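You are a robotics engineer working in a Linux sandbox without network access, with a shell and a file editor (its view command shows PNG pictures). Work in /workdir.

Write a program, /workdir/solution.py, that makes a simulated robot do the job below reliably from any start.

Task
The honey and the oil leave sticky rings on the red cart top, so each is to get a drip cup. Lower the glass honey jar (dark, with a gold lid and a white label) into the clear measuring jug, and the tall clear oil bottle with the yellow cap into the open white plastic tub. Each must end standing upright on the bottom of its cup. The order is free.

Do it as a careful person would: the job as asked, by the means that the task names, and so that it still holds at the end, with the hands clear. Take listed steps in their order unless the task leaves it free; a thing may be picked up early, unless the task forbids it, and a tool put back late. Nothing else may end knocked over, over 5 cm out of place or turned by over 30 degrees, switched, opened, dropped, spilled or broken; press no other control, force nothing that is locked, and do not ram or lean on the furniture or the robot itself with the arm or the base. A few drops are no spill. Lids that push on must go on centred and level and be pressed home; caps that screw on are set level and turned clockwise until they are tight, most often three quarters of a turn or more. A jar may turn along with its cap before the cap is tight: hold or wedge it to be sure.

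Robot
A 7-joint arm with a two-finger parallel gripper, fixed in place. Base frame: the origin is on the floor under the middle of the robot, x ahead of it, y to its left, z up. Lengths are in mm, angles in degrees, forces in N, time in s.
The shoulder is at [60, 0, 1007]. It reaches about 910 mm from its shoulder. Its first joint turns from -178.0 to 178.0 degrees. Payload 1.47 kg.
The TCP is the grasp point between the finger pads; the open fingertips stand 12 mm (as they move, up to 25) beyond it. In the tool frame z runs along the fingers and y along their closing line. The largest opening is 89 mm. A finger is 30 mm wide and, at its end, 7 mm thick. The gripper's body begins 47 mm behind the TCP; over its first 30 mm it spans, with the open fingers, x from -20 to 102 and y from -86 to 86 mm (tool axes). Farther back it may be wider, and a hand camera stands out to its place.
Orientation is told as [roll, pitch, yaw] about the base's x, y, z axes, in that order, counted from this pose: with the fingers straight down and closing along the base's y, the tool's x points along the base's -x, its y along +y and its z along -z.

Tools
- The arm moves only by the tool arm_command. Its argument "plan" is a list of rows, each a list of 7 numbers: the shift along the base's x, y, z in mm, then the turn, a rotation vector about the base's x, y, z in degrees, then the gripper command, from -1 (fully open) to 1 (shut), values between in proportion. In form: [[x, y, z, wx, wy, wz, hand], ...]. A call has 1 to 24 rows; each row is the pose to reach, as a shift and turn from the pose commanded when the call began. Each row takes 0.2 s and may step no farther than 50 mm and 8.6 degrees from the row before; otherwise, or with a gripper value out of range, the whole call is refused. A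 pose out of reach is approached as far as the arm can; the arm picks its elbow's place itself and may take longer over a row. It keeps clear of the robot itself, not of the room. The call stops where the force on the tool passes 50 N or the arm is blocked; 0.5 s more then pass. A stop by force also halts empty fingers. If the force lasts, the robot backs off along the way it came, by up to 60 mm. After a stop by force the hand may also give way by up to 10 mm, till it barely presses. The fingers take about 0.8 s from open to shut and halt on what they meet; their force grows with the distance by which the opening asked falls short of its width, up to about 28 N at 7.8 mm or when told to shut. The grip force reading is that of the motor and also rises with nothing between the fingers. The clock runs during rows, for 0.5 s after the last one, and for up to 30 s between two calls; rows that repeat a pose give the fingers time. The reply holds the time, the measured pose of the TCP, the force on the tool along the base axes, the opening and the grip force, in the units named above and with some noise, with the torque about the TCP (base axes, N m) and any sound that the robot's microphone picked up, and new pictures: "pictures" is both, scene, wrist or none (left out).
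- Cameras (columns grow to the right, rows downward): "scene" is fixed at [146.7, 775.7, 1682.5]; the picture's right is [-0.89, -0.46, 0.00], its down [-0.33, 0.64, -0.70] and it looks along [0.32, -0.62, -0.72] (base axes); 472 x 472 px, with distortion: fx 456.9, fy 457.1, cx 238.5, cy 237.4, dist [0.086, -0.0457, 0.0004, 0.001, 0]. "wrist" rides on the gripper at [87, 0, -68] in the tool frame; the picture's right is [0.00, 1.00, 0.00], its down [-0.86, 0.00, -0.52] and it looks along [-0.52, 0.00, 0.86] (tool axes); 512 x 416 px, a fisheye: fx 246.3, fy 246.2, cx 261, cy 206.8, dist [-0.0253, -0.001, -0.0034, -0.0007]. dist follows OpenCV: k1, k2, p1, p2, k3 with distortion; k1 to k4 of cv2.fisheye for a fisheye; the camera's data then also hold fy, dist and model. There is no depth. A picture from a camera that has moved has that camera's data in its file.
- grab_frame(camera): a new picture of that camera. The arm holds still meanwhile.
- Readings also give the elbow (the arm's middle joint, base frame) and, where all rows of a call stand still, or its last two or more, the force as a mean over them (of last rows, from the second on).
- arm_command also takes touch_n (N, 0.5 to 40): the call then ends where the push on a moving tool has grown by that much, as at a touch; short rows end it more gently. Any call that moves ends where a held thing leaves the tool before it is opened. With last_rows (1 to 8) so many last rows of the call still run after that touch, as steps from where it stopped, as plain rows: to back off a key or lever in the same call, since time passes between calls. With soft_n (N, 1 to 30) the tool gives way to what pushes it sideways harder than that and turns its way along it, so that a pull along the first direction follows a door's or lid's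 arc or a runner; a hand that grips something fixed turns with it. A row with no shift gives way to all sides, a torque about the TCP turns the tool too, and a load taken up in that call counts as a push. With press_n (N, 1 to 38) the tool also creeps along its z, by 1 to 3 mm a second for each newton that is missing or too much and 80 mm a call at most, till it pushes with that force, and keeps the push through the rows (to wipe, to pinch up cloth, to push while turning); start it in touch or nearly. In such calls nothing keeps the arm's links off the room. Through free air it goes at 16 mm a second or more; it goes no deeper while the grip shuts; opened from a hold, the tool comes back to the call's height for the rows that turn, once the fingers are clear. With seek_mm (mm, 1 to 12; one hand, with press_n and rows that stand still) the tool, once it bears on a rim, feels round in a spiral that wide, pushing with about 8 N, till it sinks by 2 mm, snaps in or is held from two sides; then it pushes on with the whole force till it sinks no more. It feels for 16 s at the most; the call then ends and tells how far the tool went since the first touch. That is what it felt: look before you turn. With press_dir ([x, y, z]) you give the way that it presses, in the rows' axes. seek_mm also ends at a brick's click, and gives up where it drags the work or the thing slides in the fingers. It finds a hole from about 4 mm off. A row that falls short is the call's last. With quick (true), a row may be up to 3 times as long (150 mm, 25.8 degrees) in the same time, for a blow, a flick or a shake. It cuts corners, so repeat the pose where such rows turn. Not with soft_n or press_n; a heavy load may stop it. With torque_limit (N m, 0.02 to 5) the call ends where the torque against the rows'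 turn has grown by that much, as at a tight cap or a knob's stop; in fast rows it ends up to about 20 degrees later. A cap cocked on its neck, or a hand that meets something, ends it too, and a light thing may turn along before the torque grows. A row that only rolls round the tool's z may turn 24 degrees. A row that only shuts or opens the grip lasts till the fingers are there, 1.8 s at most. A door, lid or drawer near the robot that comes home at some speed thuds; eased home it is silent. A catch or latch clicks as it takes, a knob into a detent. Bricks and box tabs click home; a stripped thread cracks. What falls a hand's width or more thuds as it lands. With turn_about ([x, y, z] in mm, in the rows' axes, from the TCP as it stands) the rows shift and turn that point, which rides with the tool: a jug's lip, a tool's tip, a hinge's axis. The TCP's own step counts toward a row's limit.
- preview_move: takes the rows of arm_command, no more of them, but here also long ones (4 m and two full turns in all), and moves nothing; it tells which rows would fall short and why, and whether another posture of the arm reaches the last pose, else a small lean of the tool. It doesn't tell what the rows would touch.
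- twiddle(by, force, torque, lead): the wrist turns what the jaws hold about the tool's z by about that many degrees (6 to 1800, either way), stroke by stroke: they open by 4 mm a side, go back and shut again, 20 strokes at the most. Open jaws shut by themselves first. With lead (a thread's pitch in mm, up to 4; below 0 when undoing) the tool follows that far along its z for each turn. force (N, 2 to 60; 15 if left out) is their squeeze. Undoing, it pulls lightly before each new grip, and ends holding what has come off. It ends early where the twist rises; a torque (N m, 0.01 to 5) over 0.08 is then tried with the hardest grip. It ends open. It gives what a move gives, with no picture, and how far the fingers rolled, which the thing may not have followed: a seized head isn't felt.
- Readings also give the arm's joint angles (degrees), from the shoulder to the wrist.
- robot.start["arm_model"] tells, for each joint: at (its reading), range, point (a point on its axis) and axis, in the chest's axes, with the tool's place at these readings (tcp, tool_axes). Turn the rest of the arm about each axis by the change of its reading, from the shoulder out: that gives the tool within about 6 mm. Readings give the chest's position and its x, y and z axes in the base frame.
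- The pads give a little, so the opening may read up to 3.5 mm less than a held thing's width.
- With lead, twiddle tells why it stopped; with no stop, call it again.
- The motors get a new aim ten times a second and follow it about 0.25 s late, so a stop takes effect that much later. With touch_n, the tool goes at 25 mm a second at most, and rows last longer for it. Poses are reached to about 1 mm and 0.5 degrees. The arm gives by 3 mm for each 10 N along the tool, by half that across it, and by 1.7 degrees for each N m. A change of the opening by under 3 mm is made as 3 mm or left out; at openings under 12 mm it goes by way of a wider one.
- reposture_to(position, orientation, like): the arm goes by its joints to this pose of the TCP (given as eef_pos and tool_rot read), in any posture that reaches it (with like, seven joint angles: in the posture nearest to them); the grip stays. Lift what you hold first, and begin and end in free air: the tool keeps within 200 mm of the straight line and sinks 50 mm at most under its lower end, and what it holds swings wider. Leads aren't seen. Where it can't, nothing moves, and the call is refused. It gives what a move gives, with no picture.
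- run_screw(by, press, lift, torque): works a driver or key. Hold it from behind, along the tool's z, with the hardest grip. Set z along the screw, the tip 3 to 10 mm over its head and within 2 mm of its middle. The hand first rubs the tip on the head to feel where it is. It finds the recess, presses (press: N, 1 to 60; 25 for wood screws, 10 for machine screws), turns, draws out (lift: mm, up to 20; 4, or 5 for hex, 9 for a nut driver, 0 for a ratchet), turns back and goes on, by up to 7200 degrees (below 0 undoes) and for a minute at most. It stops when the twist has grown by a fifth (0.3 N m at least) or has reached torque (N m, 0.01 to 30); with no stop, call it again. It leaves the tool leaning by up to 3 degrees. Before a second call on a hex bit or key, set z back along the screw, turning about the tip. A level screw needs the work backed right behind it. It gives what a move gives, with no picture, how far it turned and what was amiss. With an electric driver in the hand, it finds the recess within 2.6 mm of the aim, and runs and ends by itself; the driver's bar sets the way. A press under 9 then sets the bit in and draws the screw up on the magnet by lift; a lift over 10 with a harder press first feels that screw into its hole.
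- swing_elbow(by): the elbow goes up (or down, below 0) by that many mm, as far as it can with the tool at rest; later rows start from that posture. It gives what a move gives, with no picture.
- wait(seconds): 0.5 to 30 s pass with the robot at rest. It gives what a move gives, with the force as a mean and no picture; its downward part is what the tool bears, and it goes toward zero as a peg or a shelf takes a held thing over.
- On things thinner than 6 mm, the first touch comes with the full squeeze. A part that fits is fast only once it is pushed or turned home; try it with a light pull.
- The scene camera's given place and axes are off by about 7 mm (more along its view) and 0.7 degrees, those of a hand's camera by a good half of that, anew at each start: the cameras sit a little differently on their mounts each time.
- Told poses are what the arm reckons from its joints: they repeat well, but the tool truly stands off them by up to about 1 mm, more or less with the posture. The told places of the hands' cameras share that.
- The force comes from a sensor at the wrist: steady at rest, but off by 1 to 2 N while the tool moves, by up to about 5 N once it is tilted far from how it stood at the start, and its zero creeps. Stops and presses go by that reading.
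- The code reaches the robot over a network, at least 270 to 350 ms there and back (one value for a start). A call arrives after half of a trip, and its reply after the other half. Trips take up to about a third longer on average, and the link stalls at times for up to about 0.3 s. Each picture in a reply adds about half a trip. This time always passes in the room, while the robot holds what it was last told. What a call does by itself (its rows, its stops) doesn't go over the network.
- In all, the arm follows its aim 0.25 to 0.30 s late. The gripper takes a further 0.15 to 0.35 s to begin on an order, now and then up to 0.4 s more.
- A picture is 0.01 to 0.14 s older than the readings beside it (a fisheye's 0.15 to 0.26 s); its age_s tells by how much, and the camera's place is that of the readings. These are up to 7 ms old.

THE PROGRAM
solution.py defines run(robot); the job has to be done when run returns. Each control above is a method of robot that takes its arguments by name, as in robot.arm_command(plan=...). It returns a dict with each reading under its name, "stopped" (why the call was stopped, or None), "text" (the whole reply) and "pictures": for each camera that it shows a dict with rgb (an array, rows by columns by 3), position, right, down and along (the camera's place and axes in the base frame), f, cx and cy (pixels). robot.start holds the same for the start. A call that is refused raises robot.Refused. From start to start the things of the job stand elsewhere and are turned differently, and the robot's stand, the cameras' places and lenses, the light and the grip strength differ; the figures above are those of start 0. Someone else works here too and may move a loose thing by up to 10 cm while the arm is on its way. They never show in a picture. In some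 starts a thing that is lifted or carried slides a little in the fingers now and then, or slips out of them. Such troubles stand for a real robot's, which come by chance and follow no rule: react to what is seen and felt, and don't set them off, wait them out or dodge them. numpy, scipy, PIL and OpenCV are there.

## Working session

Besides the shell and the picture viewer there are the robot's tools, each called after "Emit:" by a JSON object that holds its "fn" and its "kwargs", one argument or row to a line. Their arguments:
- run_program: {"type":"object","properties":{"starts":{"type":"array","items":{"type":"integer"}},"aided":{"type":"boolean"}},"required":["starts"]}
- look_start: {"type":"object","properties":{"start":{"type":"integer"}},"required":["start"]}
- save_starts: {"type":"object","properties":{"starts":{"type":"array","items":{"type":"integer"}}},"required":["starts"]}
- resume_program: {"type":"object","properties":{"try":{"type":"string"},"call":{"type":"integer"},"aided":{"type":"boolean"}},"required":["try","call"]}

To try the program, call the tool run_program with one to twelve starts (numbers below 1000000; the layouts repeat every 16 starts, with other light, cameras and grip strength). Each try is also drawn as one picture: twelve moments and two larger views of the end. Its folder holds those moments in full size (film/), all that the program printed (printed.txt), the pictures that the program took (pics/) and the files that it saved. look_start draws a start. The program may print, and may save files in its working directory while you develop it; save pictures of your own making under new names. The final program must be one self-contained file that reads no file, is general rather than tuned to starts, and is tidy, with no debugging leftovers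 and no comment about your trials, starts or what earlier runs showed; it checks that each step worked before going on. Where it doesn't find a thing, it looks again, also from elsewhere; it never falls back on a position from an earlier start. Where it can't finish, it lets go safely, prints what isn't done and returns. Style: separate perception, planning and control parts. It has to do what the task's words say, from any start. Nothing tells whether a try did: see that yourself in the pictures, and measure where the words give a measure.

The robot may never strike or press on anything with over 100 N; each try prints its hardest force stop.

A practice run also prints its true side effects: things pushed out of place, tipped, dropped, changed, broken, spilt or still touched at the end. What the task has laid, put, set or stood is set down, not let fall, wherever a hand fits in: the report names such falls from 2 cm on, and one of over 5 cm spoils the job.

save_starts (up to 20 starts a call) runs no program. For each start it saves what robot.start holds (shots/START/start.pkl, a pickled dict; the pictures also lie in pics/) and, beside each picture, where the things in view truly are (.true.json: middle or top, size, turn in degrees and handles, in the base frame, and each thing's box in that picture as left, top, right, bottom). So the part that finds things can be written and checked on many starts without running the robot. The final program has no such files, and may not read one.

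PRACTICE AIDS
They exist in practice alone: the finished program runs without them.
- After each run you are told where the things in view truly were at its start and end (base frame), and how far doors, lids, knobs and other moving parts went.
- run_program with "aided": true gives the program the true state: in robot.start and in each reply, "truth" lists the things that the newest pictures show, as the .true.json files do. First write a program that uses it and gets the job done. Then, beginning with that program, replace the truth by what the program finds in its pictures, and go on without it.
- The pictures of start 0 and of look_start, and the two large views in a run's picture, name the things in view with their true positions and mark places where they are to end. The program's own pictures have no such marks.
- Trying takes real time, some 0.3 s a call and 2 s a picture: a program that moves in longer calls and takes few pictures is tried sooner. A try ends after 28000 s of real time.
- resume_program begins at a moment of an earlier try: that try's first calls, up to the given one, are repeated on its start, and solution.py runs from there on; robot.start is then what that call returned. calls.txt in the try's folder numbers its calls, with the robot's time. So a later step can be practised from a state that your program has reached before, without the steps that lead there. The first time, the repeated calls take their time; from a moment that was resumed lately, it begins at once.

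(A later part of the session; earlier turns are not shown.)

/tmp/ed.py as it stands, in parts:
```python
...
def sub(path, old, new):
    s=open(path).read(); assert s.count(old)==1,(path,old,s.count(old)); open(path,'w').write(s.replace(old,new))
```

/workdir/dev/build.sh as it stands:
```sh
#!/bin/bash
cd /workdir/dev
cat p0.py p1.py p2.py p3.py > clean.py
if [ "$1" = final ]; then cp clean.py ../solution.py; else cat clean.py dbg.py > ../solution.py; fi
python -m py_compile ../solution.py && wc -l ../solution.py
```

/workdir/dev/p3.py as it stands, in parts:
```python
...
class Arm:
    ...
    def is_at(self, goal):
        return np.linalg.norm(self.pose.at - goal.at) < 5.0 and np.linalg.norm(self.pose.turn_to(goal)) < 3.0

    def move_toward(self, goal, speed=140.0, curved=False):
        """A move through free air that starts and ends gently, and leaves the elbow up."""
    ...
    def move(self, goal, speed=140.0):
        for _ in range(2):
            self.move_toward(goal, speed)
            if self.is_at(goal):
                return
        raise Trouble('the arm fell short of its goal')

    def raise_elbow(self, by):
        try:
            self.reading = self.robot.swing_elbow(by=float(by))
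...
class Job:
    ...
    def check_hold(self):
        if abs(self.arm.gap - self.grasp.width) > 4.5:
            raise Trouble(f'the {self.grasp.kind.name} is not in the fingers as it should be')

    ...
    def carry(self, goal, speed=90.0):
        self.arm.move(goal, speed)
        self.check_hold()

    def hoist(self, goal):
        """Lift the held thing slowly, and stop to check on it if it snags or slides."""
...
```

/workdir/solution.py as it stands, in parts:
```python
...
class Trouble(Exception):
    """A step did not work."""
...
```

```bash
cd /workdir; cat dev/p2.py; cat /tmp/ed.py
```

```text
# ======================================================================================
# Planning
# ======================================================================================

CARRY_LIFT = 160.0              # a thing lifted this far passes over the jug's rim
FETCH_LIFT = 18.0               # and this far, over the bare top
LID_GRIP_HEIGHT = 968.5         # the fingertips just cover the lid, so that they reach deep into the jug
JAR_GRIP_HEIGHT = 922.0         # on the jar's body, under its shoulder
TURNING_HEIGHT = 955.0          # held this high by its body, the jar can be turned over
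BOTTLE_GRIP_HEIGHT = 1030.0     # well over the tub's rim, and well under the bottle's shoulder
FREE_HEIGHT = 1200.0            # with the TCP this high, the empty hand passes over everything
CLEAR_HEIGHT = LID_GRIP_HEIGHT + CARRY_LIFT     # and this high, over all but the bottle
JAR_SETBACK, BOTTLE_SETBACK = 5.0, 7.0          # keep the palm and the camera off a thing held by its body
SPOUT_SHIFT = 4.0               # toward the spout the rim leaves the knuckles more room
FALL_LENGTH = 100.0             # a jar that falls over comes to lie about this far away
MOST_SWIVEL = 150.0
AMPLE_ROOM, ENOUGH_ROOM = 32.0, 15.0
UNSEEN_ROOM = 30.0              # the air over low things can't be seen to be empty; the hand feels its way into it

# Holds on a lying jar, as the facing and lean of lying_grasp: those from which it can be stood up, and others.
TURNING_HOLDS = (1.0, -35.0), (1.0, -25.0), (-1.0, 45.0), (-1.0, 55.0)
PLAIN_HOLDS = (1.0, 20.0), (1.0, 0.0), (-1.0, 20.0), (-1.0, -10.0)

# Spheres (x, y, z, radius) in the tool frame; a finger's y counts from its pad.
FINGER_SPHERES = np.array([[0, 4, 6, 15], [0, 10, -20, 18], [0, 22, -55, 22]], float)
BODY_SPHERES = np.array([[0, 20, -78, 38], [0, -20, -78, 38], [0, 15, -115, 42], [0, -15, -115, 42],
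                         [-30, 0, -92, 30], [93, 0, -72, 31], [60, 0, -100, 22],
                         [0, 0, -160, 52], [0, 0, -205, 47], [0, 0, -250, 47]], float)


@dataclass(frozen=True, eq=False)
class Grasp:
    """How a thing that stands at a place is taken."""
    kind: Kind
    place: np.ndarray
    pose: Pose
    width: float
    opening: float          # the gap between the fingers on their way in
    release: float          # and on their way out
    standoff: float         # the way in begins this far back
    lift: float
    steeper: float = 0.0    # by so much the way in is steeper than the fingers
    slack: float = 15.0     # the thing may slide this far and still be held

    @property
    def entry(self):
        return self.pose.backed(self.standoff, self.steeper)

    @property
    def above_entry(self):
        return self.entry.raised_to(max(self.entry.at[2], CLEAR_HEIGHT))

    @property
    def lifted(self):
        return self.pose.shifted(self.lift * UP)

    @property
    def foot(self):
        """The middle of the thing's bottom, in the tool frame."""
        return self.pose.to_tool(at_height(self.place, CART_TOP))

    def moved_to(self, place):
        return replace(self, place=place, pose=self.pose.shifted(at_height(place - self.place, 0.0)))

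    def pose_over(self, place, lift, swivel=None):
        """The pose that holds the thing upright, with its foot this high over a place."""
        axes = Pose.of(at_height(place, 0.0), self.pose.swivel if swivel is None else swivel, self.pose.lean).axes
        return Pose(at_height(place, CART_TOP + lift) - axes @ self.foot, axes)

    def held_points(self, pose):
        """The outline of the held thing when the tool has this pose."""
        kind = self.kind
        shoulder = kind.height - 2.0 * (kind.body_radius - kind.top_radius) - 10.0
        rings = [level_rings(self.place, CART_TOP + z, radius, radius)[::3, 0] for z, radius in
                 ((0.0, kind.body_radius), (shoulder / 2, kind.body_radius), (shoulder, kind.body_radius),
                  (kind.height, kind.top_radius))]
        return pose.to_base(self.pose.to_tool(np.concatenate(rings)))


def wrist_centre(pose):
    flange = pose.at - 247.0 * pose.axes[:, 2]
    inward = SHOULDER - flange
    inward -= pose.axes[:, 2] * (inward @ pose.axes[:, 2])
    return flange + 76.0 * inward / (np.linalg.norm(inward) + 1e-9)


def stretch(pose):
    return np.linalg.norm(wrist_centre(pose) - SHOULDER)


def reachable(*poses):
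    return all(200.0 < stretch(pose) < 636.0 for pose in poses)


def elbow_sag(elbow, pose):
    """How far the elbow lies under its highest place; it has none while the wrist is over the shoulder."""
    axis = wrist_centre(pose) - SHOULDER
    if axis @ unit(azimuth(pose.at)) < 65.0:
        return 0.0
    axis /= np.linalg.norm(axis)
    across = elbow - SHOULDER - axis * ((elbow - SHOULDER) @ axis)
    return np.linalg.norm(across) * np.hypot(axis[0], axis[1]) - across[2]


def between(a, b, share, curved=False):
    """A pose on the way from a to b: straight, or curved round the shoulder's axis."""
    def mix(first, last):
        return first + share * (last - first)
    at = mix(a.at, b.at)
    if curved:
        at = polar(mix(azimuth(a.at), azimuth(b.at)), mix(apart(a.at, SHOULDER), apart(b.at, SHOULDER)), at[2])
    swing = wrap(azimuth(b.at) - azimuth(a.at)) + b.swivel - a.swivel
    return Pose.of(at, a.heading + share * swing - azimuth(at), mix(a.lean, b.lean))


def way(*poses):
    """Poses at short intervals along straight moves through these poses."""
    steps = [poses[0]]
    for a, b in zip(poses, poses[1:]):
        count = int(max(np.linalg.norm(b.at - a.at) / 22.0, np.hypot(b.swivel - a.swivel, b.lean - a.lean) / 12.0)) + 1
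        steps += [between(a, b, (k + 1) / count) for k in range(count)]
    return steps


class Room:
    """The free room round a thing to be taken: the clutter, with the other things put in by their shapes."""

    def __init__(self, clutter, places, spout, taken):
        self.clutter, self.places = clutter, places
        grid, solid = clutter.grid, clutter.solid.copy()
        shapes = [(place, kind.body_radius, kind.height + CUP_FLOOR) for kind, place in places.items() if kind != taken]
        if JUG in places:
            shapes += [(places[JUG] + length * unit(spout)[:2], radius, JUG.height) for length, radius in
                       ((JUG.body_radius - 8.0, 20.0), (-JUG.body_radius - HANDLE_LENGTH / 2, HANDLE_LENGTH / 2))]
        for place, radius, _ in [(places[taken], taken.body_radius, 0.0), *shapes]:
            solid[apart(grid, place) < radius + 20.0] = False
        parts, _ = ndimage.label(ndimage.binary_dilation(solid, np.ones((3, 3, 3))))
        footprints = ndimage.binary_opening(solid[..., 0] & solid[..., 3])
        solid &= np.isin(parts, parts[..., 0][footprints])
        for place, radius, height in shapes:
            solid[apart(grid, place) < radius] |= clutter.levels < CART_TOP + height - 5.0
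        self.distance = (ndimage.distance_transform_edt(~solid) - 0.5) * clutter.STEP

    def distances(self, points):
        origin = at_height(self.clutter.grid[0, 0], self.clutter.levels[0])
        return ndimage.map_coordinates(self.distance, (points - origin).T / self.clutter.STEP, order=1, mode='nearest')

    def clearance(self, poses, gap, grasp=None):
        """The least room that the hand, and the thing of a grasp, have at these poses."""
        fingers = FINGER_SPHERES + [0.0, gap / 2, 0.0, 0.0]
        spheres = np.concatenate([fingers, fingers * [1, -1, 1, 1], BODY_SPHERES])
        centres = np.array([[*pose.to_base(spheres[:, :3]), wrist_centre(pose)] for pose in poses])
        radii = np.tile([*spheres[:, 3], 60.0], len(poses))
        centres = centres.reshape(-1, 3)
        room = (np.minimum(self.distances(centres), centres[:, 2] - CART_TOP) - radii).min()
        if grasp:
            held = self.distances(np.concatenate([grasp.held_points(pose) for pose in poses]))
            room = min(room, held.min() + 10.0)     # its place and shape are known better than the hand's
        return room

    def fall_room(self, pose):
        """The room that the jar would have from the cart's edge and from the rest if it fell over to either side."""
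        lying = pose.to_base([[0.0, side * FALL_LENGTH, 0.0] for side in (-1.0, 1.0)])
        cells = (lying[:, :2] - self.clutter.grid[0, 0]).T / self.clutter.STEP
        from_edge = ndimage.map_coordinates(self.clutter.from_edge, cells, order=1).min()
        from_rest = 0.5 * self.distances(at_height(lying, CART_TOP + JAR.height)).min()
        return max(min(from_edge, from_rest + 10.0) - JAR.body_radius, 0.0)

    def grasp_clearance(self, grasp):
        poses = grasp.above_entry, grasp.entry, grasp.pose, grasp.lifted
        if abs(grasp.pose.swivel) > MOST_SWIVEL or not reachable(*poses):
            return -np.inf
        return self.clearance(way(*poses), grasp.opening)

    def open_spots(self, jar, nearest, farthest, reach):
        """Places well inside the bare top and within reach of the jar, the most open ones first."""
        grid = self.clutter.grid
        bare = self.clutter.bare | (apart(grid, jar) < JAR.body_radius + 15.0)
        spots = grid[::2, ::2][ndimage.distance_transform_edt(bare)[::2, ::2] * self.clutter.STEP >= 80.0]
        distance = apart(spots, SHOULDER)
        spots = spots[(distance > nearest) & (distance < farthest) & (apart(spots, jar) < reach)]
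        openness = np.minimum(self.distances(at_height(spots, CART_TOP + JUG.height)), 135.0)
        from_jug = np.minimum(apart(spots, self.places.get(JUG, SHOULDER)), 270.0)
        return spots[np.argsort(0.15 * apart(spots, jar) - openness - 0.4 * from_jug)]


def jug_target(jug, spout):
    """Where the jar goes in the jug, and the swivel at which the fingers close along the spout."""
    return jug + SPOUT_SHIFT * unit(spout)[:2], (spout - azimuth(jug)) % 180.0 - 90.0


def plan_lid_grasp(room, jar, jug, spout):
    """The best upright grasp of the lid that leads to the jug, and the room that it has."""
    target, last_swivel = jug_target(jug, spout)
    best, best_room, best_merit = None, -np.inf, -np.inf
    for swivel in np.arange(-135.0, 136.0, 15.0):
        pose = Pose.of(at_height(jar, LID_GRIP_HEIGHT), swivel)
        grasp = Grasp(JAR, jar, pose, width=59.0, opening=76.0, release=64.0, standoff=CARRY_LIFT, lift=CARRY_LIFT)
        free = room.grasp_clearance(grasp)
        if free > 0.0:
            carry = way(grasp.pose, grasp.lifted, grasp.pose_over(target, CARRY_LIFT, last_swivel))
            free = min(free, room.clearance(carry, grasp.width, grasp), room.fall_room(pose))
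        merit = min(free, AMPLE_ROOM) - 0.03 * abs(swivel - last_swivel) - 0.02 * abs(swivel)
        if merit > best_merit:
            best, best_room, best_merit = grasp, free, merit
    return best, best_room


def body_grasp(place, pose, lift):
    return Grasp(JAR, place, pose.backed(JAR_SETBACK), width=69.0, opening=FULL_GAP, release=FULL_GAP,
                 standoff=125.0, lift=lift)


def plan_fetch(room, jar, jug, spout):
    """For a jar that can't be lifted where it stands: a slanting grasp and a low way to an open spot.

    Gives the grasp, the places that the jar passes and the room that all of it has.
    """
    grasps = [body_grasp(jar, Pose.of(at_height(jar, JAR_GRIP_HEIGHT), swivel, lean), FETCH_LIFT)
              for lean in (35.0, 45.0, 55.0) for swivel in np.arange(-75.0, 76.0, 15.0)]
    grasps = sorted(((min(room.grasp_clearance(grasp), AMPLE_ROOM), grasp) for grasp in grasps),
                    key=lambda pair: 0.05 * abs(pair[1].pose.swivel) + 0.05 * abs(pair[1].pose.lean - 45.0) - pair[0])
    detours = [[], *([spot] for spot in room.open_spots(jar, 0.0, np.inf, 90.0)[:1])]
    best = None, [], -np.inf
    for spot in room.open_spots(jar, 300.0, 575.0, 400.0)[:6]:
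        onward = plan_lid_grasp(room, spot, jug, spout)[1]
        for (free, grasp), detour in itertools.product(grasps[:4], detours):
            if min(free, onward) > best[2] + 2.0:
                carry = [grasp.lifted, *(grasp.pose_over(place, FETCH_LIFT) for place in (*detour, spot))]
                leave = replace(grasp, place=spot, pose=grasp.pose_over(spot, 0.0))
                free = min(free, onward, room.grasp_clearance(leave), room.clearance(way(*carry), grasp.width, grasp))
                if free > best[2] + 2.0 and reachable(*carry):
                    best = grasp, [*detour, spot], free
    return best


def lying_grasp(place, direction, facing, lean):
    """A grasp of the lying jar, with the camera on its lid's side (facing 1) or on its bottom's (-1)."""
    at = at_height(place, CART_TOP + JAR.body_radius) + (JAR_GRIP_HEIGHT - CART_TOP - 48.0) * unit(direction)
    pose = Pose.of(at, direction + 90.0 * (1.0 - facing) - azimuth(at), lean)
    return body_grasp(place, pose, TURNING_HEIGHT - at[2])


def best_transfer(room, jar, direction, ways_to_leave):
    """The best way to take a lying jar and leave it elsewhere, and the room that it has.

    The ways to leave it, each with its own room, are listed by the facing and lean of the hold.
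    """
    best, best_room = None, 0.0
    for (facing, lean), options in ways_to_leave.items():
        take = lying_grasp(jar, direction, facing, lean)
        as_if_upright = body_grasp(jar, Pose.of(at_height(jar, JAR_GRIP_HEIGHT), 0.0, lean + 90.0 * facing), 0.0)
        free_to_take = room.grasp_clearance(take)
        for leave, free_to_leave in sorted(options, key=lambda option: -option[1])[:8]:
            if min(free_to_take, free_to_leave) > best_room:
                carry = way(take.lifted, leave.lifted)
                free = min(free_to_take, free_to_leave, room.clearance(carry, take.width, as_if_upright))
                free *= 1.0 - 0.01 * len(carry)
                if free > best_room and reachable(*carry):
                    best, best_room = (take, leave), free
    return best, best_room


def plan_righting(room, jar, direction):
    """For a jar that lies on its side: how it is taken, and how it is left at an open spot; None if it can't be.

    A quarter turn about the closing line stands it up. If the holds that allow this turn have
    little room, another hold lays it down again where and how one of them has more.
    """
    spots = room.open_spots(jar, 330.0, 540.0, 400.0)[:18:3]
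    standing = {(facing, lean): [(leave, room.grasp_clearance(leave)) for leave in (
        body_grasp(spot, Pose.of(at_height(spot, JAR_GRIP_HEIGHT), swivel, lean + 90.0 * facing),
                   TURNING_HEIGHT - JAR_GRIP_HEIGHT)
        for spot, swivel in itertools.product(spots, np.arange(-60.0, 61.0, 30.0)))] for facing, lean in TURNING_HOLDS}
    stand, free = best_transfer(room, jar, direction, standing)
    if free > 6.0:
        return stand
    stages = [(spot, turned, best_transfer(room, spot, turned, standing)[1])
              for spot, turned in itertools.product(spots, np.arange(0.0, 360.0, 30.0))]
    lying = {hold: [(leave, min(onward, room.grasp_clearance(leave))) for spot, turned, onward in stages
                    if onward > 8.0 for leave in [lying_grasp(spot, turned, *hold)]] for hold in PLAIN_HOLDS}
    return best_transfer(room, jar, direction, lying)[0] or stand


def plan_bottle_grasp(room, place):
    """The best nearly level grasp of the bottle's body at a place, and the room that it has.

    Held so, a bottle that slides stays upright between the fingers. Near the robot the hand has to
    come in sideways, and does so from over the cart, where the room has been seen.
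    """
    side = np.copysign(1.0, wrap(azimuth(place) - azimuth(room.clutter.middle)))
    poses = [Pose.of(at_height(place, BOTTLE_GRIP_HEIGHT), side * swivel, 70.0).backed(BOTTLE_SETBACK)
             for swivel in np.arange(0.0, 91.0, 15.0)]
    grasps = [Grasp(BOTTLE, place, pose, width=76.0, opening=FULL_GAP, release=FULL_GAP, standoff=185.0,
                    lift=CARRY_LIFT, steeper=40.0, slack=45.0) for pose in poses]
    return max(((grasp, min(room.grasp_clearance(grasp), AMPLE_ROOM)) for grasp in grasps),
               key=lambda pair: pair[1] + 0.3 * min(stretch(pair[0].pose), 280.0) - 0.05 * abs(pair[0].pose.swivel))


def rest_pose(pose, distance=290.0):
    """The pose near the robot and high over the cart to which the hand draws back from this one."""
    return Pose.of(polar(azimuth(pose.at), distance, 1290.0), 0.0, 15.0)


def survey_poses(azimuths, outer):
    """A sweep over the cart, with the camera turned farther out and nearer in by turns."""
    angles = np.linspace(*azimuths, int(abs(azimuths[1] - azimuths[0]) / 14.0) + 2)
    stances = ((440.0, 25.0), (440.0, 45.0)) if outer else ((340.0, 46.0), (300.0, 30.0))
    return [Pose.of(polar(angle, distance, 1280.0), 0.0, lean)
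            for angle, (distance, lean) in zip(angles, itertools.cycle(stances))]


def overhead_poses(kind, place, spread=110.0):
    """Poses from which the empty hand's camera looks down on a place, from its left to its right."""
    z = max(FREE_HEIGHT, CART_TOP + kind.height + 120.0)
    poses = []
    for side, back in ((1.0, 60.0), (0.0, 20.0), (-1.0, 60.0)):
        aside = side * np.arctan2(spread, apart(place, SHOULDER))
        wanted = apart(place, SHOULDER) * np.cos(aside) - back - (80.0 if kind == BOTTLE else 0.0)
        nearer = [Pose.of(polar(azimuth(place) + np.degrees(aside), distance, z), 0.0,
                          np.interp(distance, (240.0, 360.0), (12.0, 35.0)))
                  for distance in (*np.arange(wanted, 240.0, -10.0), 240.0)]
        poses.append(next(filter(reachable, nearer)))
    return poses


def jug_viewpoints(over_jug):
    """Poses near the one over the jug from which the camera sees its rim past the held jar."""
    shifts = (0.0, 0.0, 0.0), (-60.0, 0.0, 70.0), (-30.0, 70.0, 70.0), (-30.0, -70.0, 70.0)
    return list(filter(reachable, (over_jug.shifted(turn('z', over_jug.heading) @ shift) for shift in shifts)))

import re
def sub(path, old, new):
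    s=open(path).read(); assert s.count(old)==1,(path,old,s.count(old)); open(path,'w').write(s.replace(old,new))
```

```bash
cd /workdir; mkdir -p dev/v7; cp dev/p?.py dev/v7/; python - <<'E'
import sys; sys.path.insert(0,'/tmp')
from ed import sub
sub('dev/p3.py', """        self.arm.move(goal, speed)
        self.check_hold()

    def hoist""", """        for _ in range(2):
            self.arm.move_toward(goal, speed)
            self.check_hold()
            if self.arm.is_at(goal):
                return
        raise Trouble('the arm fell short of its goal')

    def hoist""")
E
dev/build.sh final; grep -n -i -E "trace|pickle|open\(|imwrite|truth|debug|start [0-9]" solution.py; awk 'length>120' solution.py | wc -l; tail -5 solution.py
```

```text
1325 ../solution.py
0
                  f'Not done: the {kind.name} does not stand in the {cup.name}.')


def run(robot):
    Job(robot).run()
```

Emit:
{"fn": "run_program", "kwargs": {
  "starts": [328,329,330,331,332,333,334,335]
}}

```text
start 328: the program ran to its end; ended at 222 s after 104 calls; force stops 0; side effects: none; picture: runs/039_start328/film.png
truly, at the start (base frame, mm): honey jar middle [601.0, -152.0, 908.0], turned -143.0 degrees; measuring jug middle [473.0, 110.0, 932.0], turned 41.0 degrees; sunflower oil bottle middle [384.0, 455.0, 993.0], turned 45.0 degrees; water tub middle [262.0, 313.0, 910.0], turned -95.0 degrees; yellow oil cap middle [384.0, 455.0, 1122.0], turned 45.0 degrees; paper tray middle [566.0, 429.0, 981.0], turned -41.0 degrees; paper tray middle [566.0, 429.0, 979.0], turned -41.0 degrees; paper tray middle [566.0, 429.0, 977.0], turned -41.0 degrees; paper tray middle [566.0, 429.0, 975.0], turned -41.0 degrees; paper tray middle [566.0, 429.0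, 973.0], turned -41.0 degrees; paper tray middle [566.0, 429.0, 971.0], turned -41.0 degrees
truly, at the end (base frame, mm): honey jar middle [458.0, 97.0, 912.0], turned -56.0 degrees; measuring jug middle [473.0, 110.0, 932.0], turned 41.0 degrees; sunflower oil bottle middle [261.0, 314.0, 997.0], turned 110.0 degrees; water tub middle [263.0, 313.0, 910.0], turned -95.0 degrees; yellow oil cap middle [261.0, 314.0, 1125.0], turned 110.0 degrees
truly, parts that move: thermostat dial turns from 0 (shut) to 240 (open) degrees: 0 at the start, 0 to 0 on the way, 0 at the end; griddle power switch turns from -14 (shut) to 14 (open) degrees: -14 at the start, -14 to -14 on the way, -14 at the end
The honey jar stands in the measuring jug.
The oil bottle stands in the white tub.

start 329: the program ran to its end; ended at 289 s after 145 calls; force stops 0; side effects: none; picture: runs/039_start329/film.png
truly, at the start (base frame, mm): honey jar middle [578.0, -148.0, 908.0], turned 56.0 degrees; measuring jug middle [398.0, 149.0, 932.0], turned 67.0 degrees; sunflower oil bottle middle [354.0, 401.0, 993.0], turned -120.0 degrees; water tub middle [216.0, 250.0, 910.0], turned 110.0 degrees; yellow oil cap middle [354.0, 401.0, 1122.0], turned -120.0 degrees; paper tray middle [566.0, 429.0, 981.0], turned -41.0 degrees; paper tray middle [566.0, 429.0, 979.0], turned -41.0 degrees; paper tray middle [566.0, 429.0, 975.0], turned -41.0 degrees; paper tray middle [566.0, 429.0, 973.0], turned -41.0 degrees; paper tray pack middle [566.0, 429.0, 940.0], turned -41.0 degrees
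truly, at the end (base frame, mm): honey jar middle [391.0, 130.0, 912.0], turned -12.0 degrees; measuring jug middle [398.0, 149.0, 932.0], turned 67.0 degrees; sunflower oil bottle middle [215.0, 250.0, 997.0], turned -34.0 degrees; water tub middle [216.0, 250.0, 910.0], turned 110.0 degrees; yellow oil cap middle [215.0, 250.0, 1125.0], turned -34.0 degrees
truly, parts that move: thermostat dial turns from 0 (shut) to 240 (open) degrees: 0 at the start, 0 to 0 on the way, 0 at the end; griddle power switch turns from -14 (shut) to 14 (open) degrees: -14 at the start, -14 to -14 on the way, -14 at the end
Starting afresh with the honey jar: the honey jar does not hang freely in the hand.
The honey jar stands in the measuring jug.
The oil bottle stands in the white tub.

start 330: the program ran to its end; ended at 301 s after 139 calls; force stops 0; side effects: none; picture: runs/039_start330/film.png
truly, at the start (base frame, mm): honey jar middle [648.0, -158.0, 908.0], turned 149.0 degrees; measuring jug middle [458.0, 155.0, 932.0], turned 57.0 degrees; sunflower oil bottle middle [481.0, 575.0, 993.0], turned -164.0 degrees; water tub middle [348.0, 412.0, 910.0], turned -106.0 degrees; ladle middle [730.0, 137.0, 1046.0], turned -95.0 degrees; thermostat dial middle [701.0, 87.0, 933.0], turned to 0.0 degrees (shut 0.0, open 240.0)
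truly, at the end (base frame, mm): honey jar middle [449.0, 139.0, 912.0], turned -111.0 degrees; measuring jug middle [458.0, 155.0, 932.0], turned 57.0 degrees; sunflower oil bottle middle [350.0, 413.0, 997.0], turned -117.0 degrees; water tub middle [348.0, 412.0, 910.0], turned -106.0 degrees; yellow oil cap middle [350.0, 413.0, 1125.0], turned -117.0 degrees
truly, parts that move: thermostat dial turns from 0 (shut) to 240 (open) degrees: 0 at the start, 0 to 0 on the way, 0 at the end; griddle power switch turns from -14 (shut) to 14 (open) degrees: -14 at the start, -14 to -14 on the way, -14 at the end
The honey jar stands in the measuring jug.
The oil bottle stands in the white tub.

start 331: the program ran to its end; ended at 378 s after 178 calls; force stops 0; side effects: none; picture: runs/039_start331/film.png
truly, at the start (base frame, mm): honey jar middle [400.0, -654.0, 908.0], turned -126.0 degrees; measuring jug middle [337.0, -200.0, 932.0], turned 11.0 degrees; sunflower oil bottle middle [634.0, 25.0, 993.0], turned -149.0 degrees; water tub middle [337.0, -9.0, 910.0], turned -100.0 degrees
truly, at the end (base frame, mm): honey jar middle [318.0, -205.0, 912.0], turned 157.0 degrees; measuring jug middle [337.0, -200.0, 932.0], turned 11.0 degrees; sunflower oil bottle middle [337.0, -7.0, 997.0], turned -78.0 degrees; water tub middle [337.0, -9.0, 910.0], turned -100.0 degrees; yellow oil cap middle [337.0, -7.0, 1125.0], turned -78.0 degrees
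truly, parts that move: thermostat dial turns from 0 (shut) to 240 (open) degrees: 0 at the start, 0 to 0 on the way, 0 at the end; griddle power switch turns from -14 (shut) to 14 (open) degrees: -14 at the start, -14 to -14 on the way, -14 at the end; right cart cupboard door turns from 0 (shut) to 108 (open) degrees: 0 at the start, 0 to 0 on the way, 0 at the end
Starting afresh with the honey jar: the honey jar does not hang freely in the hand.
The honey jar stands in the measuring jug.
The oil bottle stands in the white tub.

start 332: the program ran to its end; ended at 226 s after 108 calls; force stops 0; side effects: none; picture: runs/039_start332/film.png
truly, at the start (base frame, mm): honey jar middle [590.0, -62.0, 908.0], turned 158.0 degrees; measuring jug middle [368.0, 203.0, 932.0], turned 70.0 degrees; sunflower oil bottle middle [428.0, 496.0, 993.0], turned -106.0 degrees; water tub middle [243.0, 355.0, 910.0], turned 46.0 degrees; yellow oil cap middle [428.0, 496.0, 1122.0], turned -106.0 degrees; paper tray middle [566.0, 429.0, 981.0], turned -41.0 degrees; paper tray middle [566.0, 429.0, 979.0], turned -41.0 degrees; paper tray middle [566.0, 429.0, 975.0], turned -41.0 degrees; paper tray middle [566.0, 429.0, 973.0], turned -41.0 degrees; paper tray middle [566.0, 429.0, 971.0], turned -41.0 degrees
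truly, at the end (base frame, mm): honey jar middle [361.0, 186.0, 912.0], turned -79.0 degrees; measuring jug middle [368.0, 203.0, 932.0], turned 70.0 degrees; sunflower oil bottle middle [243.0, 355.0, 997.0], turned -10.0 degrees; water tub middle [243.0, 356.0, 910.0], turned 46.0 degrees; yellow oil cap middle [243.0, 355.0, 1125.0], turned -10.0 degrees; lid middle [361.0, 186.0, 956.0], turned -79.0 degrees
truly, parts that move: thermostat dial turns from 0 (shut) to 240 (open) degrees: 0 at the start, 0 to 0 on the way, 0 at the end; griddle power switch turns from -14 (shut) to 14 (open) degrees: -14 at the start, -14 to -14 on the way, -14 at the end
The honey jar stands in the measuring jug.
The oil bottle stands in the white tub.

start 333: the program ran to its end; ended at 337 s after 171 calls; force stops 0; side effects: none; picture: runs/039_start333/film.png
truly, at the start (base frame, mm): honey jar middle [542.0, -59.0, 908.0], turned 38.0 degrees; measuring jug middle [433.0, 102.0, 932.0], turned -116.0 degrees; sunflower oil bottle middle [440.0, 516.0, 993.0], turned -152.0 degrees; water tub middle [319.0, 309.0, 910.0], turned 117.0 degrees; yellow oil cap middle [440.0, 516.0, 1122.0], turned -152.0 degrees
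truly, at the end (base frame, mm): honey jar middle [442.0, 119.0, 912.0], turned 122.0 degrees; measuring jug middle [433.0, 102.0, 932.0], turned -116.0 degrees; sunflower oil bottle middle [317.0, 311.0, 997.0], turned -87.0 degrees; water tub middle [319.0, 309.0, 910.0], turned 117.0 degrees; yellow oil cap middle [317.0, 311.0, 1125.0], turned -87.0 degrees
truly, parts that move: thermostat dial turns from 0 (shut) to 240 (open) degrees: 0 at the start, 0 to 0 on the way, 0 at the end; griddle power switch turns from -14 (shut) to 14 (open) degrees: -14 at the start, -14 to -14 on the way, -14 at the end
Starting afresh with the oil bottle: the oil bottle does not hang freely in the hand.
The honey jar stands in the measuring jug.
The oil bottle stands in the white tub.

start 334: the program ran to its end; ended at 318 s after 148 calls; force stops 0; side effects: none; picture: runs/039_start334/film.png
truly, at the start (base frame, mm): honey jar middle [694.0, -85.0, 908.0], turned 31.0 degrees; measuring jug middle [359.0, 152.0, 932.0], turned 128.0 degrees; sunflower oil bottle middle [382.0, 569.0, 993.0], turned -96.0 degrees; water tub middle [218.0, 314.0, 910.0], turned 48.0 degrees; yellow oil cap middle [382.0, 569.0, 1122.0], turned -96.0 degrees
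truly, at the end (base frame, mm): honey jar middle [369.0, 138.0, 912.0], turned -178.0 degrees; measuring jug middle [358.0, 152.0, 932.0], turned 128.0 degrees; sunflower oil bottle middle [217.0, 316.0, 997.0], turned -17.0 degrees; water tub middle [218.0, 315.0, 910.0], turned 48.0 degrees; yellow oil cap middle [217.0, 316.0, 1125.0], turned -17.0 degrees
truly, parts that move: thermostat dial turns from 0 (shut) to 240 (open) degrees: 0 at the start, 0 to 0 on the way, 0 at the end; griddle power switch turns from -14 (shut) to 14 (open) degrees: -14 at the start, -14 to -14 on the way, -14 at the end
The honey jar stands in the measuring jug.
The oil bottle stands in the white tub.

start 335: the program ran to its end; ended at 300 s after 143 calls; force stops 0; side effects: none; picture: runs/039_start335/film.png
truly, at the start (base frame, mm): honey jar middle [571.0, 26.0, 908.0], turned 115.0 degrees; measuring jug middle [377.0, 151.0, 932.0], turned -106.0 degrees; sunflower oil bottle middle [395.0, 455.0, 993.0], turned -170.0 degrees; water tub middle [274.0, 347.0, 910.0], turned 36.0 degrees; yellow oil cap middle [395.0, 455.0, 1122.0], turned -170.0 degrees; paper tray middle [566.0, 429.0, 981.0], turned -41.0 degrees
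truly, at the end (base frame, mm): honey jar middle [382.0, 171.0, 912.0], turned -127.0 degrees; measuring jug middle [377.0, 151.0, 932.0], turned -106.0 degrees; sunflower oil bottle middle [271.0, 348.0, 997.0], turned -90.0 degrees; water tub middle [274.0, 346.0, 910.0], turned 36.0 degrees; yellow oil cap middle [271.0, 348.0, 1125.0], turned -90.0 degrees; lid middle [382.0, 171.0, 956.0], turned -127.0 degrees
truly, parts that move: thermostat dial turns from 0 (shut) to 240 (open) degrees: 0 at the start, 0 to 0 on the way, 0 at the end; griddle power switch turns from -14 (shut) to 14 (open) degrees: -14 at the start, -14 to -14 on the way, -14 at the end
The honey jar stands in the measuring jug.
The oil bottle stands in the white tub.
```

View /workdir/runs/039_start329/film.png

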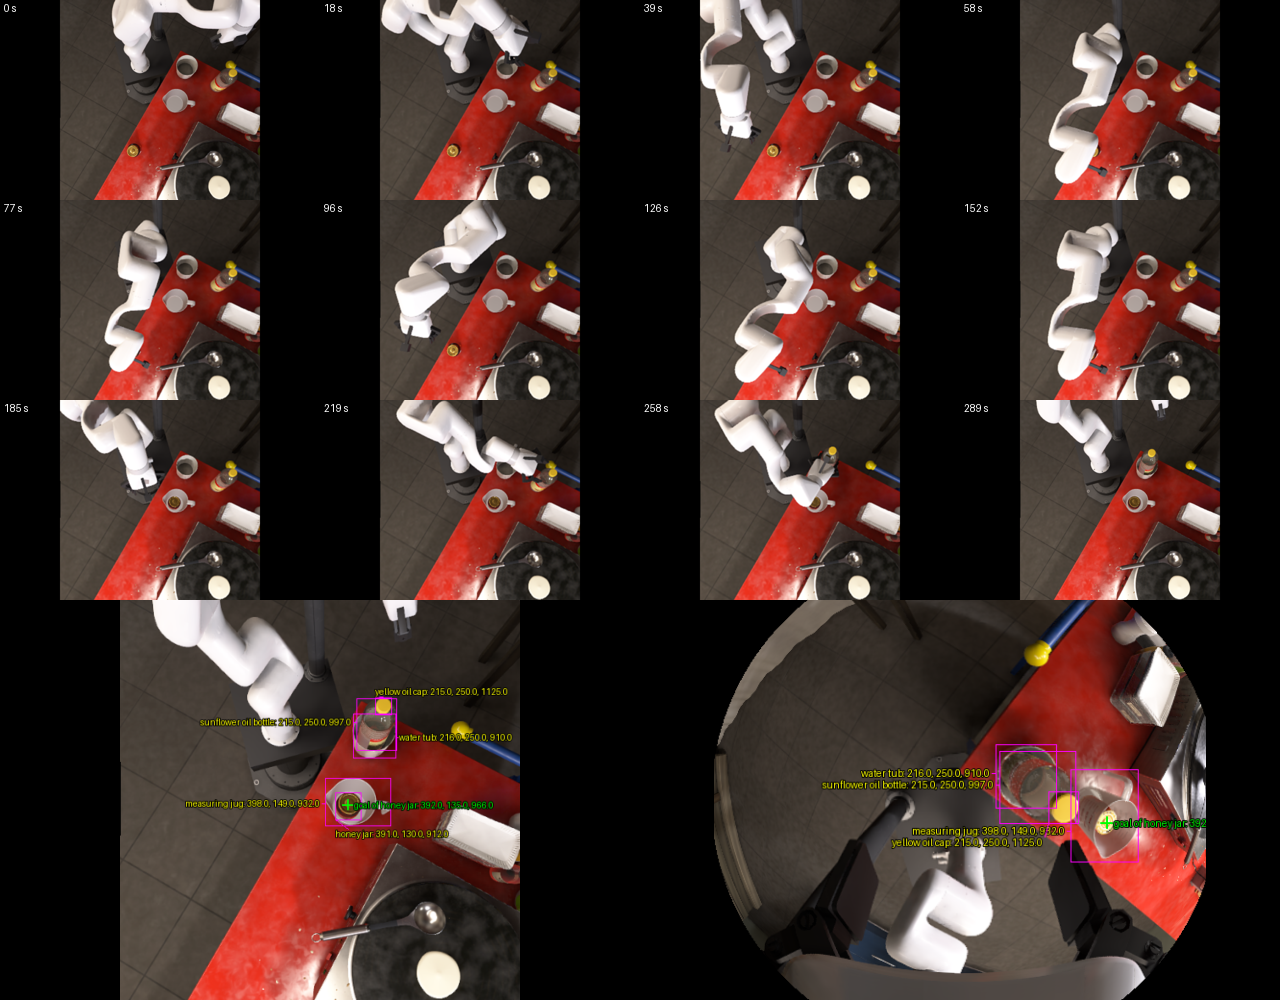

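```bash
cd /workdir; ls runs/039_start329 runs/039_start329/film | head -40; for n in 329 331 333; do echo == $n; cat runs/039_start$n/printed.txt; done; head -5 runs/039_start329/calls.txt | cut -c1-250
```

```text
runs/039_start329:
calls.txt
film
film.png
pics
printed.txt
solution.py

runs/039_start329/film:
00_0s.png
01_18s.png
02_39s.png
03_58s.png
04_77s.png
05_96s.png
06_126s.png
07_152s.png
08_185s.png
09_219s.png
10_258s.png
11_289s.png
== 329
Starting afresh with the honey jar: the honey jar does not hang freely in the hand.
The honey jar stands in the measuring jug.
The oil bottle stands in the white tub.
== 331
Starting afresh with the honey jar: the honey jar does not hang freely in the hand.
The honey jar stands in the measuring jug.
The oil bottle stands in the white tub.
== 333
Starting afresh with the oil bottle: the oil bottle does not hang freely in the hand.
The honey jar stands in the measuring jug.
The oil bottle stands in the white tub.
1 5.6 s arm_command
2 6.8 s arm_command
3 8.7 s arm_command
4 10.5 s reposture_to
5 13.0 s arm_command
```

Emit:
{"fn": "run_program", "kwargs": {
  "starts": [336,337,338,339,340,341,342,343]
}}

```text
start 336: the program ran to its end; ended at 311 s after 146 calls; force stops 0; side effects: none; picture: runs/040_start336/film.png
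truly, at the start (base frame, mm): honey jar middle [597.0, 50.0, 908.0], turned -99.0 degrees; measuring jug middle [405.0, 105.0, 932.0], turned 145.0 degrees; sunflower oil bottle middle [457.0, 594.0, 993.0], turned -123.0 degrees; water tub middle [400.0, 371.0, 910.0], turned -144.0 degrees; yellow oil cap middle [457.0, 594.0, 1122.0], turned -123.0 degrees
truly, at the end (base frame, mm): honey jar middle [421.0, 94.0, 912.0], turned -96.0 degrees; measuring jug middle [405.0, 105.0, 932.0], turned 145.0 degrees; sunflower oil bottle middle [400.0, 370.0, 997.0], turned -86.0 degrees; water tub middle [399.0, 370.0, 910.0], turned -144.0 degrees; yellow oil cap middle [400.0, 370.0, 1125.0], turned -86.0 degrees; lid middle [421.0, 94.0, 956.0], turned -96.0 degrees
truly, parts that move: thermostat dial turns from 0 (shut) to 240 (open) degrees: 0 at the start, 0 to 0 on the way, 0 at the end; griddle power switch turns from -14 (shut) to 14 (open) degrees: -14 at the start, -14 to -14 on the way, -14 at the end
The honey jar stands in the measuring jug.
The oil bottle stands in the white tub.

start 337: the program ran to its end; ended at 316 s after 144 calls; force stops 0; side effects: none; picture: runs/040_start337/film.png
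truly, at the start (base frame, mm): honey jar middle [517.0, 11.0, 908.0], turned 7.0 degrees; measuring jug middle [369.0, 85.0, 932.0], turned -151.0 degrees; sunflower oil bottle middle [355.0, 545.0, 993.0], turned 10.0 degrees; water tub middle [300.0, 352.0, 910.0], turned -41.0 degrees; yellow oil cap middle [355.0, 545.0, 1122.0], turned 10.0 degrees; paper tray middle [531.0, 465.0, 981.0], turned -41.0 degrees; paper tray middle [531.0, 465.0, 979.0], turned -41.0 degrees; paper tray middle [531.0, 465.0, 977.0], turned -41.0 degrees; paper tray middle [531.0, 465.0, 975.0], turned -41.0 degrees; paper tray middle [531.0, 465.0, 973.0], turned -41.0 degrees; paper tray middle [531.0, 465.0, 971.0], turned -41.0 degrees; paper tray pack middle [531.0, 465.0, 940.0], turned -41.0 degrees; ladle middle [659.0, 137.0, 1046.0], turned -95.0 degrees; lid middle [517.0, 11.0, 952.0], turned 7.0 degrees
truly, at the end (base frame, mm): honey jar middle [385.0, 95.0, 912.0], turned 65.0 degrees; measuring jug middle [369.0, 85.0, 932.0], turned -151.0 degrees; sunflower oil bottle middle [300.0, 351.0, 997.0], turned 66.0 degrees; water tub middle [300.0, 351.0, 910.0], turned -41.0 degrees; yellow oil cap middle [300.0, 351.0, 1125.0], turned 66.0 degrees; lid middle [385.0, 95.0, 956.0], turned 65.0 degrees
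truly, parts that move: thermostat dial turns from 0 (shut) to 240 (open) degrees: 0 at the start, 0 to 0 on the way, 0 at the end; griddle power switch turns from -14 (shut) to 14 (open) degrees: -14 at the start, -14 to -14 on the way, -14 at the end; right cart cupboard door turns from 0 (shut) to 108 (open) degrees: 0 at the start, 0 to 0 on the way, 0 at the end
The honey jar stands in the measuring jug.
The oil bottle stands in the white tub.

start 338: the program ran to its end; ended at 354 s after 172 calls; force stops 0; side effects: none; picture: runs/040_start338/film.png
truly, at the start (base frame, mm): honey jar middle [539.0, -127.0, 908.0], turned -61.0 degrees; measuring jug middle [428.0, 104.0, 932.0], turned 71.0 degrees; sunflower oil bottle middle [409.0, 492.0, 993.0], turned 164.0 degrees; water tub middle [194.0, 264.0, 910.0], turned -20.0 degrees; lid middle [539.0, -127.0, 952.0], turned -61.0 degrees; ladle middle [694.0, 102.0, 1046.0], turned -95.0 degrees; thermostat dial middle [666.0, 52.0, 933.0], turned to 0.0 degrees (shut 0.0, open 240.0)
truly, at the end (base frame, mm): measuring jug middle [428.0, 104.0, 932.0], turned 71.0 degrees; sunflower oil bottle middle [191.0, 267.0, 997.0], turned -116.0 degrees; water tub middle [195.0, 263.0, 910.0], turned -20.0 degrees; yellow oil cap middle [191.0, 267.0, 1125.0], turned -116.0 degrees
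truly, parts that move: thermostat dial turns from 0 (shut) to 240 (open) degrees: 0 at the start, 0 to 0 on the way, 0 at the end; griddle power switch turns from -14 (shut) to 14 (open) degrees: -14 at the start, -14 to -14 on the way, -14 at the end; right cart cupboard door turns from 0 (shut) to 108 (open) degrees: 0 at the start, 0 to 0 on the way, 0 at the end
Starting afresh with the honey jar: the honey jar is not in the fingers as it should be.
Starting afresh with the oil bottle: the oil bottle does not hang freely in the hand.
The honey jar stands in the measuring jug.
The oil bottle stands in the white tub.

start 339: the program ran to its end; ended at 303 s after 142 calls; force stops 0; side effects: none; picture: runs/040_start339/film.png
truly, at the start (base frame, mm): honey jar middle [698.0, -54.0, 908.0], turned -155.0 degrees; measuring jug middle [434.0, 176.0, 932.0], turned 119.0 degrees; sunflower oil bottle middle [439.0, 502.0, 993.0], turned 36.0 degrees; water tub middle [291.0, 335.0, 910.0], turned -6.0 degrees; yellow oil cap middle [439.0, 502.0, 1122.0], turned 36.0 degrees
truly, at the end (base frame, mm): honey jar middle [444.0, 158.0, 912.0], turned -3.0 degrees; measuring jug middle [434.0, 176.0, 932.0], turned 119.0 degrees; sunflower oil bottle middle [290.0, 337.0, 997.0], turned 98.0 degrees; water tub middle [290.0, 336.0, 910.0], turned -6.0 degrees; yellow oil cap middle [290.0, 337.0, 1125.0], turned 98.0 degrees
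truly, parts that move: griddle power switch turns from -14 (shut) to 14 (open) degrees: -14 at the start, -14 to -14 on the way, -14 at the end; thermostat dial turns from 0 (shut) to 240 (open) degrees: 0 at the start, 0 to 0 on the way, 0 at the end
The honey jar stands in the measuring jug.
The oil bottle stands in the white tub.

start 340: the program ran to its end; ended at 429 s after 214 calls; force stops 0; side effects: none; picture: runs/040_start340/film.png
truly, at the start (base frame, mm): honey jar middle [753.0, -74.0, 908.0], turned 48.0 degrees; measuring jug middle [357.0, 171.0, 932.0], turned -131.0 degrees; sunflower oil bottle middle [409.0, 452.0, 993.0], turned -92.0 degrees; water tub middle [261.0, 347.0, 910.0], turned -165.0 degrees; yellow oil cap middle [409.0, 452.0, 1122.0], turned -92.0 degrees
truly, at the end (base frame, mm): honey jar middle [369.0, 186.0, 912.0], turned 146.0 degrees; measuring jug middle [357.0, 171.0, 932.0], turned -131.0 degrees; sunflower oil bottle middle [261.0, 348.0, 997.0], turned 11.0 degrees; water tub middle [261.0, 347.0, 910.0], turned -165.0 degrees; yellow oil cap middle [261.0, 348.0, 1125.0], turned 11.0 degrees; lid middle [369.0, 186.0, 956.0], turned 146.0 degrees
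truly, parts that move: griddle power switch turns from -14 (shut) to 14 (open) degrees: -14 at the start, -14 to -14 on the way, -14 at the end; thermostat dial turns from 0 (shut) to 240 (open) degrees: 0 at the start, 0 to 0 on the way, 0 at the end
Starting afresh with the honey jar: the honey jar does not hang freely in the hand.
Starting afresh with the honey jar: the honey jar does not hang freely in the hand.
The honey jar stands in the measuring jug.
The oil bottle stands in the white tub.

start 341: the program ran to its end; ended at 310 s after 146 calls; force stops 0; side effects: none; picture: runs/040_start341/film.png
truly, at the start (base frame, mm): honey jar middle [552.0, 4.0, 908.0], turned -155.0 degrees; measuring jug middle [357.0, 121.0, 932.0], turned 169.0 degrees; sunflower oil bottle middle [355.0, 487.0, 993.0], turned 12.0 degrees; water tub middle [221.0, 292.0, 910.0], turned 74.0 degrees; yellow oil cap middle [355.0, 487.0, 1122.0], turned 12.0 degrees; paper tray middle [531.0, 465.0, 981.0], turned -41.0 degrees; paper tray middle [531.0, 465.0, 979.0], turned -41.0 degrees; paper tray middle [531.0, 465.0, 977.0], turned -41.0 degrees; paper tray middle [531.0, 465.0, 975.0], turned -41.0 degrees; paper tray middle [531.0, 465.0, 973.0], turned -41.0 degrees; paper tray middle [531.0, 465.0, 971.0], turned -41.0 degrees; paper tray pack middle [531.0, 465.0, 940.0], turned -41.0 degrees; ladle middle [659.0, 137.0, 1046.0], turned -95.0 degrees; paper tray pack middle [531.0, 465.0, 887.0], turned -41.0 degrees
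truly, at the end (base frame, mm): honey jar middle [377.0, 117.0, 912.0], turned 42.0 degrees; measuring jug middle [357.0, 121.0, 932.0], turned 169.0 degrees; sunflower oil bottle middle [217.0, 296.0, 997.0], turned 92.0 degrees; water tub middle [221.0, 292.0, 910.0], turned 74.0 degrees; yellow oil cap middle [217.0, 296.0, 1125.0], turned 92.0 degrees
truly, parts that move: thermostat dial turns from 0 (shut) to 240 (open) degrees: 0 at the start, 0 to 0 on the way, 0 at the end; griddle power switch turns from -14 (shut) to 14 (open) degrees: -14 at the start, -14 to -14 on the way, -14 at the end
The honey jar stands in the measuring jug.
The oil bottle stands in the white tub.

start 342: the program ran to its end; ended at 351 s after 172 calls; force stops 0; side effects: none; picture: runs/040_start342/film.png
truly, at the start (base frame, mm): honey jar middle [574.0, 89.0, 908.0], turned -3.0 degrees; measuring jug middle [414.0, 175.0, 932.0], turned 42.0 degrees; sunflower oil bottle middle [437.0, 526.0, 993.0], turned -146.0 degrees; water tub middle [283.0, 290.0, 910.0], turned -117.0 degrees; lid middle [574.0, 89.0, 952.0], turned -3.0 degrees
truly, at the end (base frame, mm): honey jar middle [402.0, 163.0, 912.0], turned 61.0 degrees; measuring jug middle [414.0, 175.0, 932.0], turned 42.0 degrees; sunflower oil bottle middle [278.0, 306.0, 997.0], turned -81.0 degrees; water tub middle [280.0, 300.0, 910.0], turned -117.0 degrees; yellow oil cap middle [278.0, 306.0, 1125.0], turned -81.0 degrees; lid middle [402.0, 163.0, 956.0], turned 61.0 degrees
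truly, parts that move: thermostat dial turns from 0 (shut) to 240 (open) degrees: 0 at the start, 0 to 0 on the way, 0 at the end; griddle power switch turns from -14 (shut) to 14 (open) degrees: -14 at the start, -14 to -14 on the way, -14 at the end
Starting afresh with the oil bottle: the oil bottle does not hang freely in the hand.
The honey jar stands in the measuring jug.
The oil bottle stands in the white tub.

start 343: the program ran to its end; ended at 303 s after 140 calls; force stops 0; side effects: none; picture: runs/040_start343/film.png
truly, at the start (base frame, mm): honey jar middle [548.0, -50.0, 908.0], turned -10.0 degrees; measuring jug middle [460.0, 204.0, 932.0], turned 115.0 degrees; sunflower oil bottle middle [445.0, 550.0, 993.0], turned -59.0 degrees; water tub middle [351.0, 391.0, 910.0], turned -4.0 degrees; lid middle [548.0, -50.0, 952.0], turned -10.0 degrees; ladle middle [730.0, 137.0, 1046.0], turned -95.0 degrees; thermostat dial middle [701.0, 87.0, 933.0], turned to 0.0 degrees (shut 0.0, open 240.0)
truly, at the end (base frame, mm): honey jar middle [468.0, 187.0, 912.0], turned 138.0 degrees; measuring jug middle [460.0, 204.0, 932.0], turned 115.0 degrees; sunflower oil bottle middle [349.0, 391.0, 997.0], turned -15.0 degrees; water tub middle [351.0, 391.0, 910.0], turned -4.0 degrees; yellow oil cap middle [349.0, 391.0, 1125.0], turned -15.0 degrees
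truly, parts that move: thermostat dial turns from 0 (shut) to 240 (open) degrees: 0 at the start, 0 to 0 on the way, 0 at the end; griddle power switch turns from -14 (shut) to 14 (open) degrees: -14 at the start, -14 to -14 on the way, -14 at the end; right cart cupboard door turns from 0 (shut) to 108 (open) degrees: 0 at the start, 0 to 0 on the way, 0 at the end
The honey jar stands in the measuring jug.
The oil bottle stands in the white tub.
```

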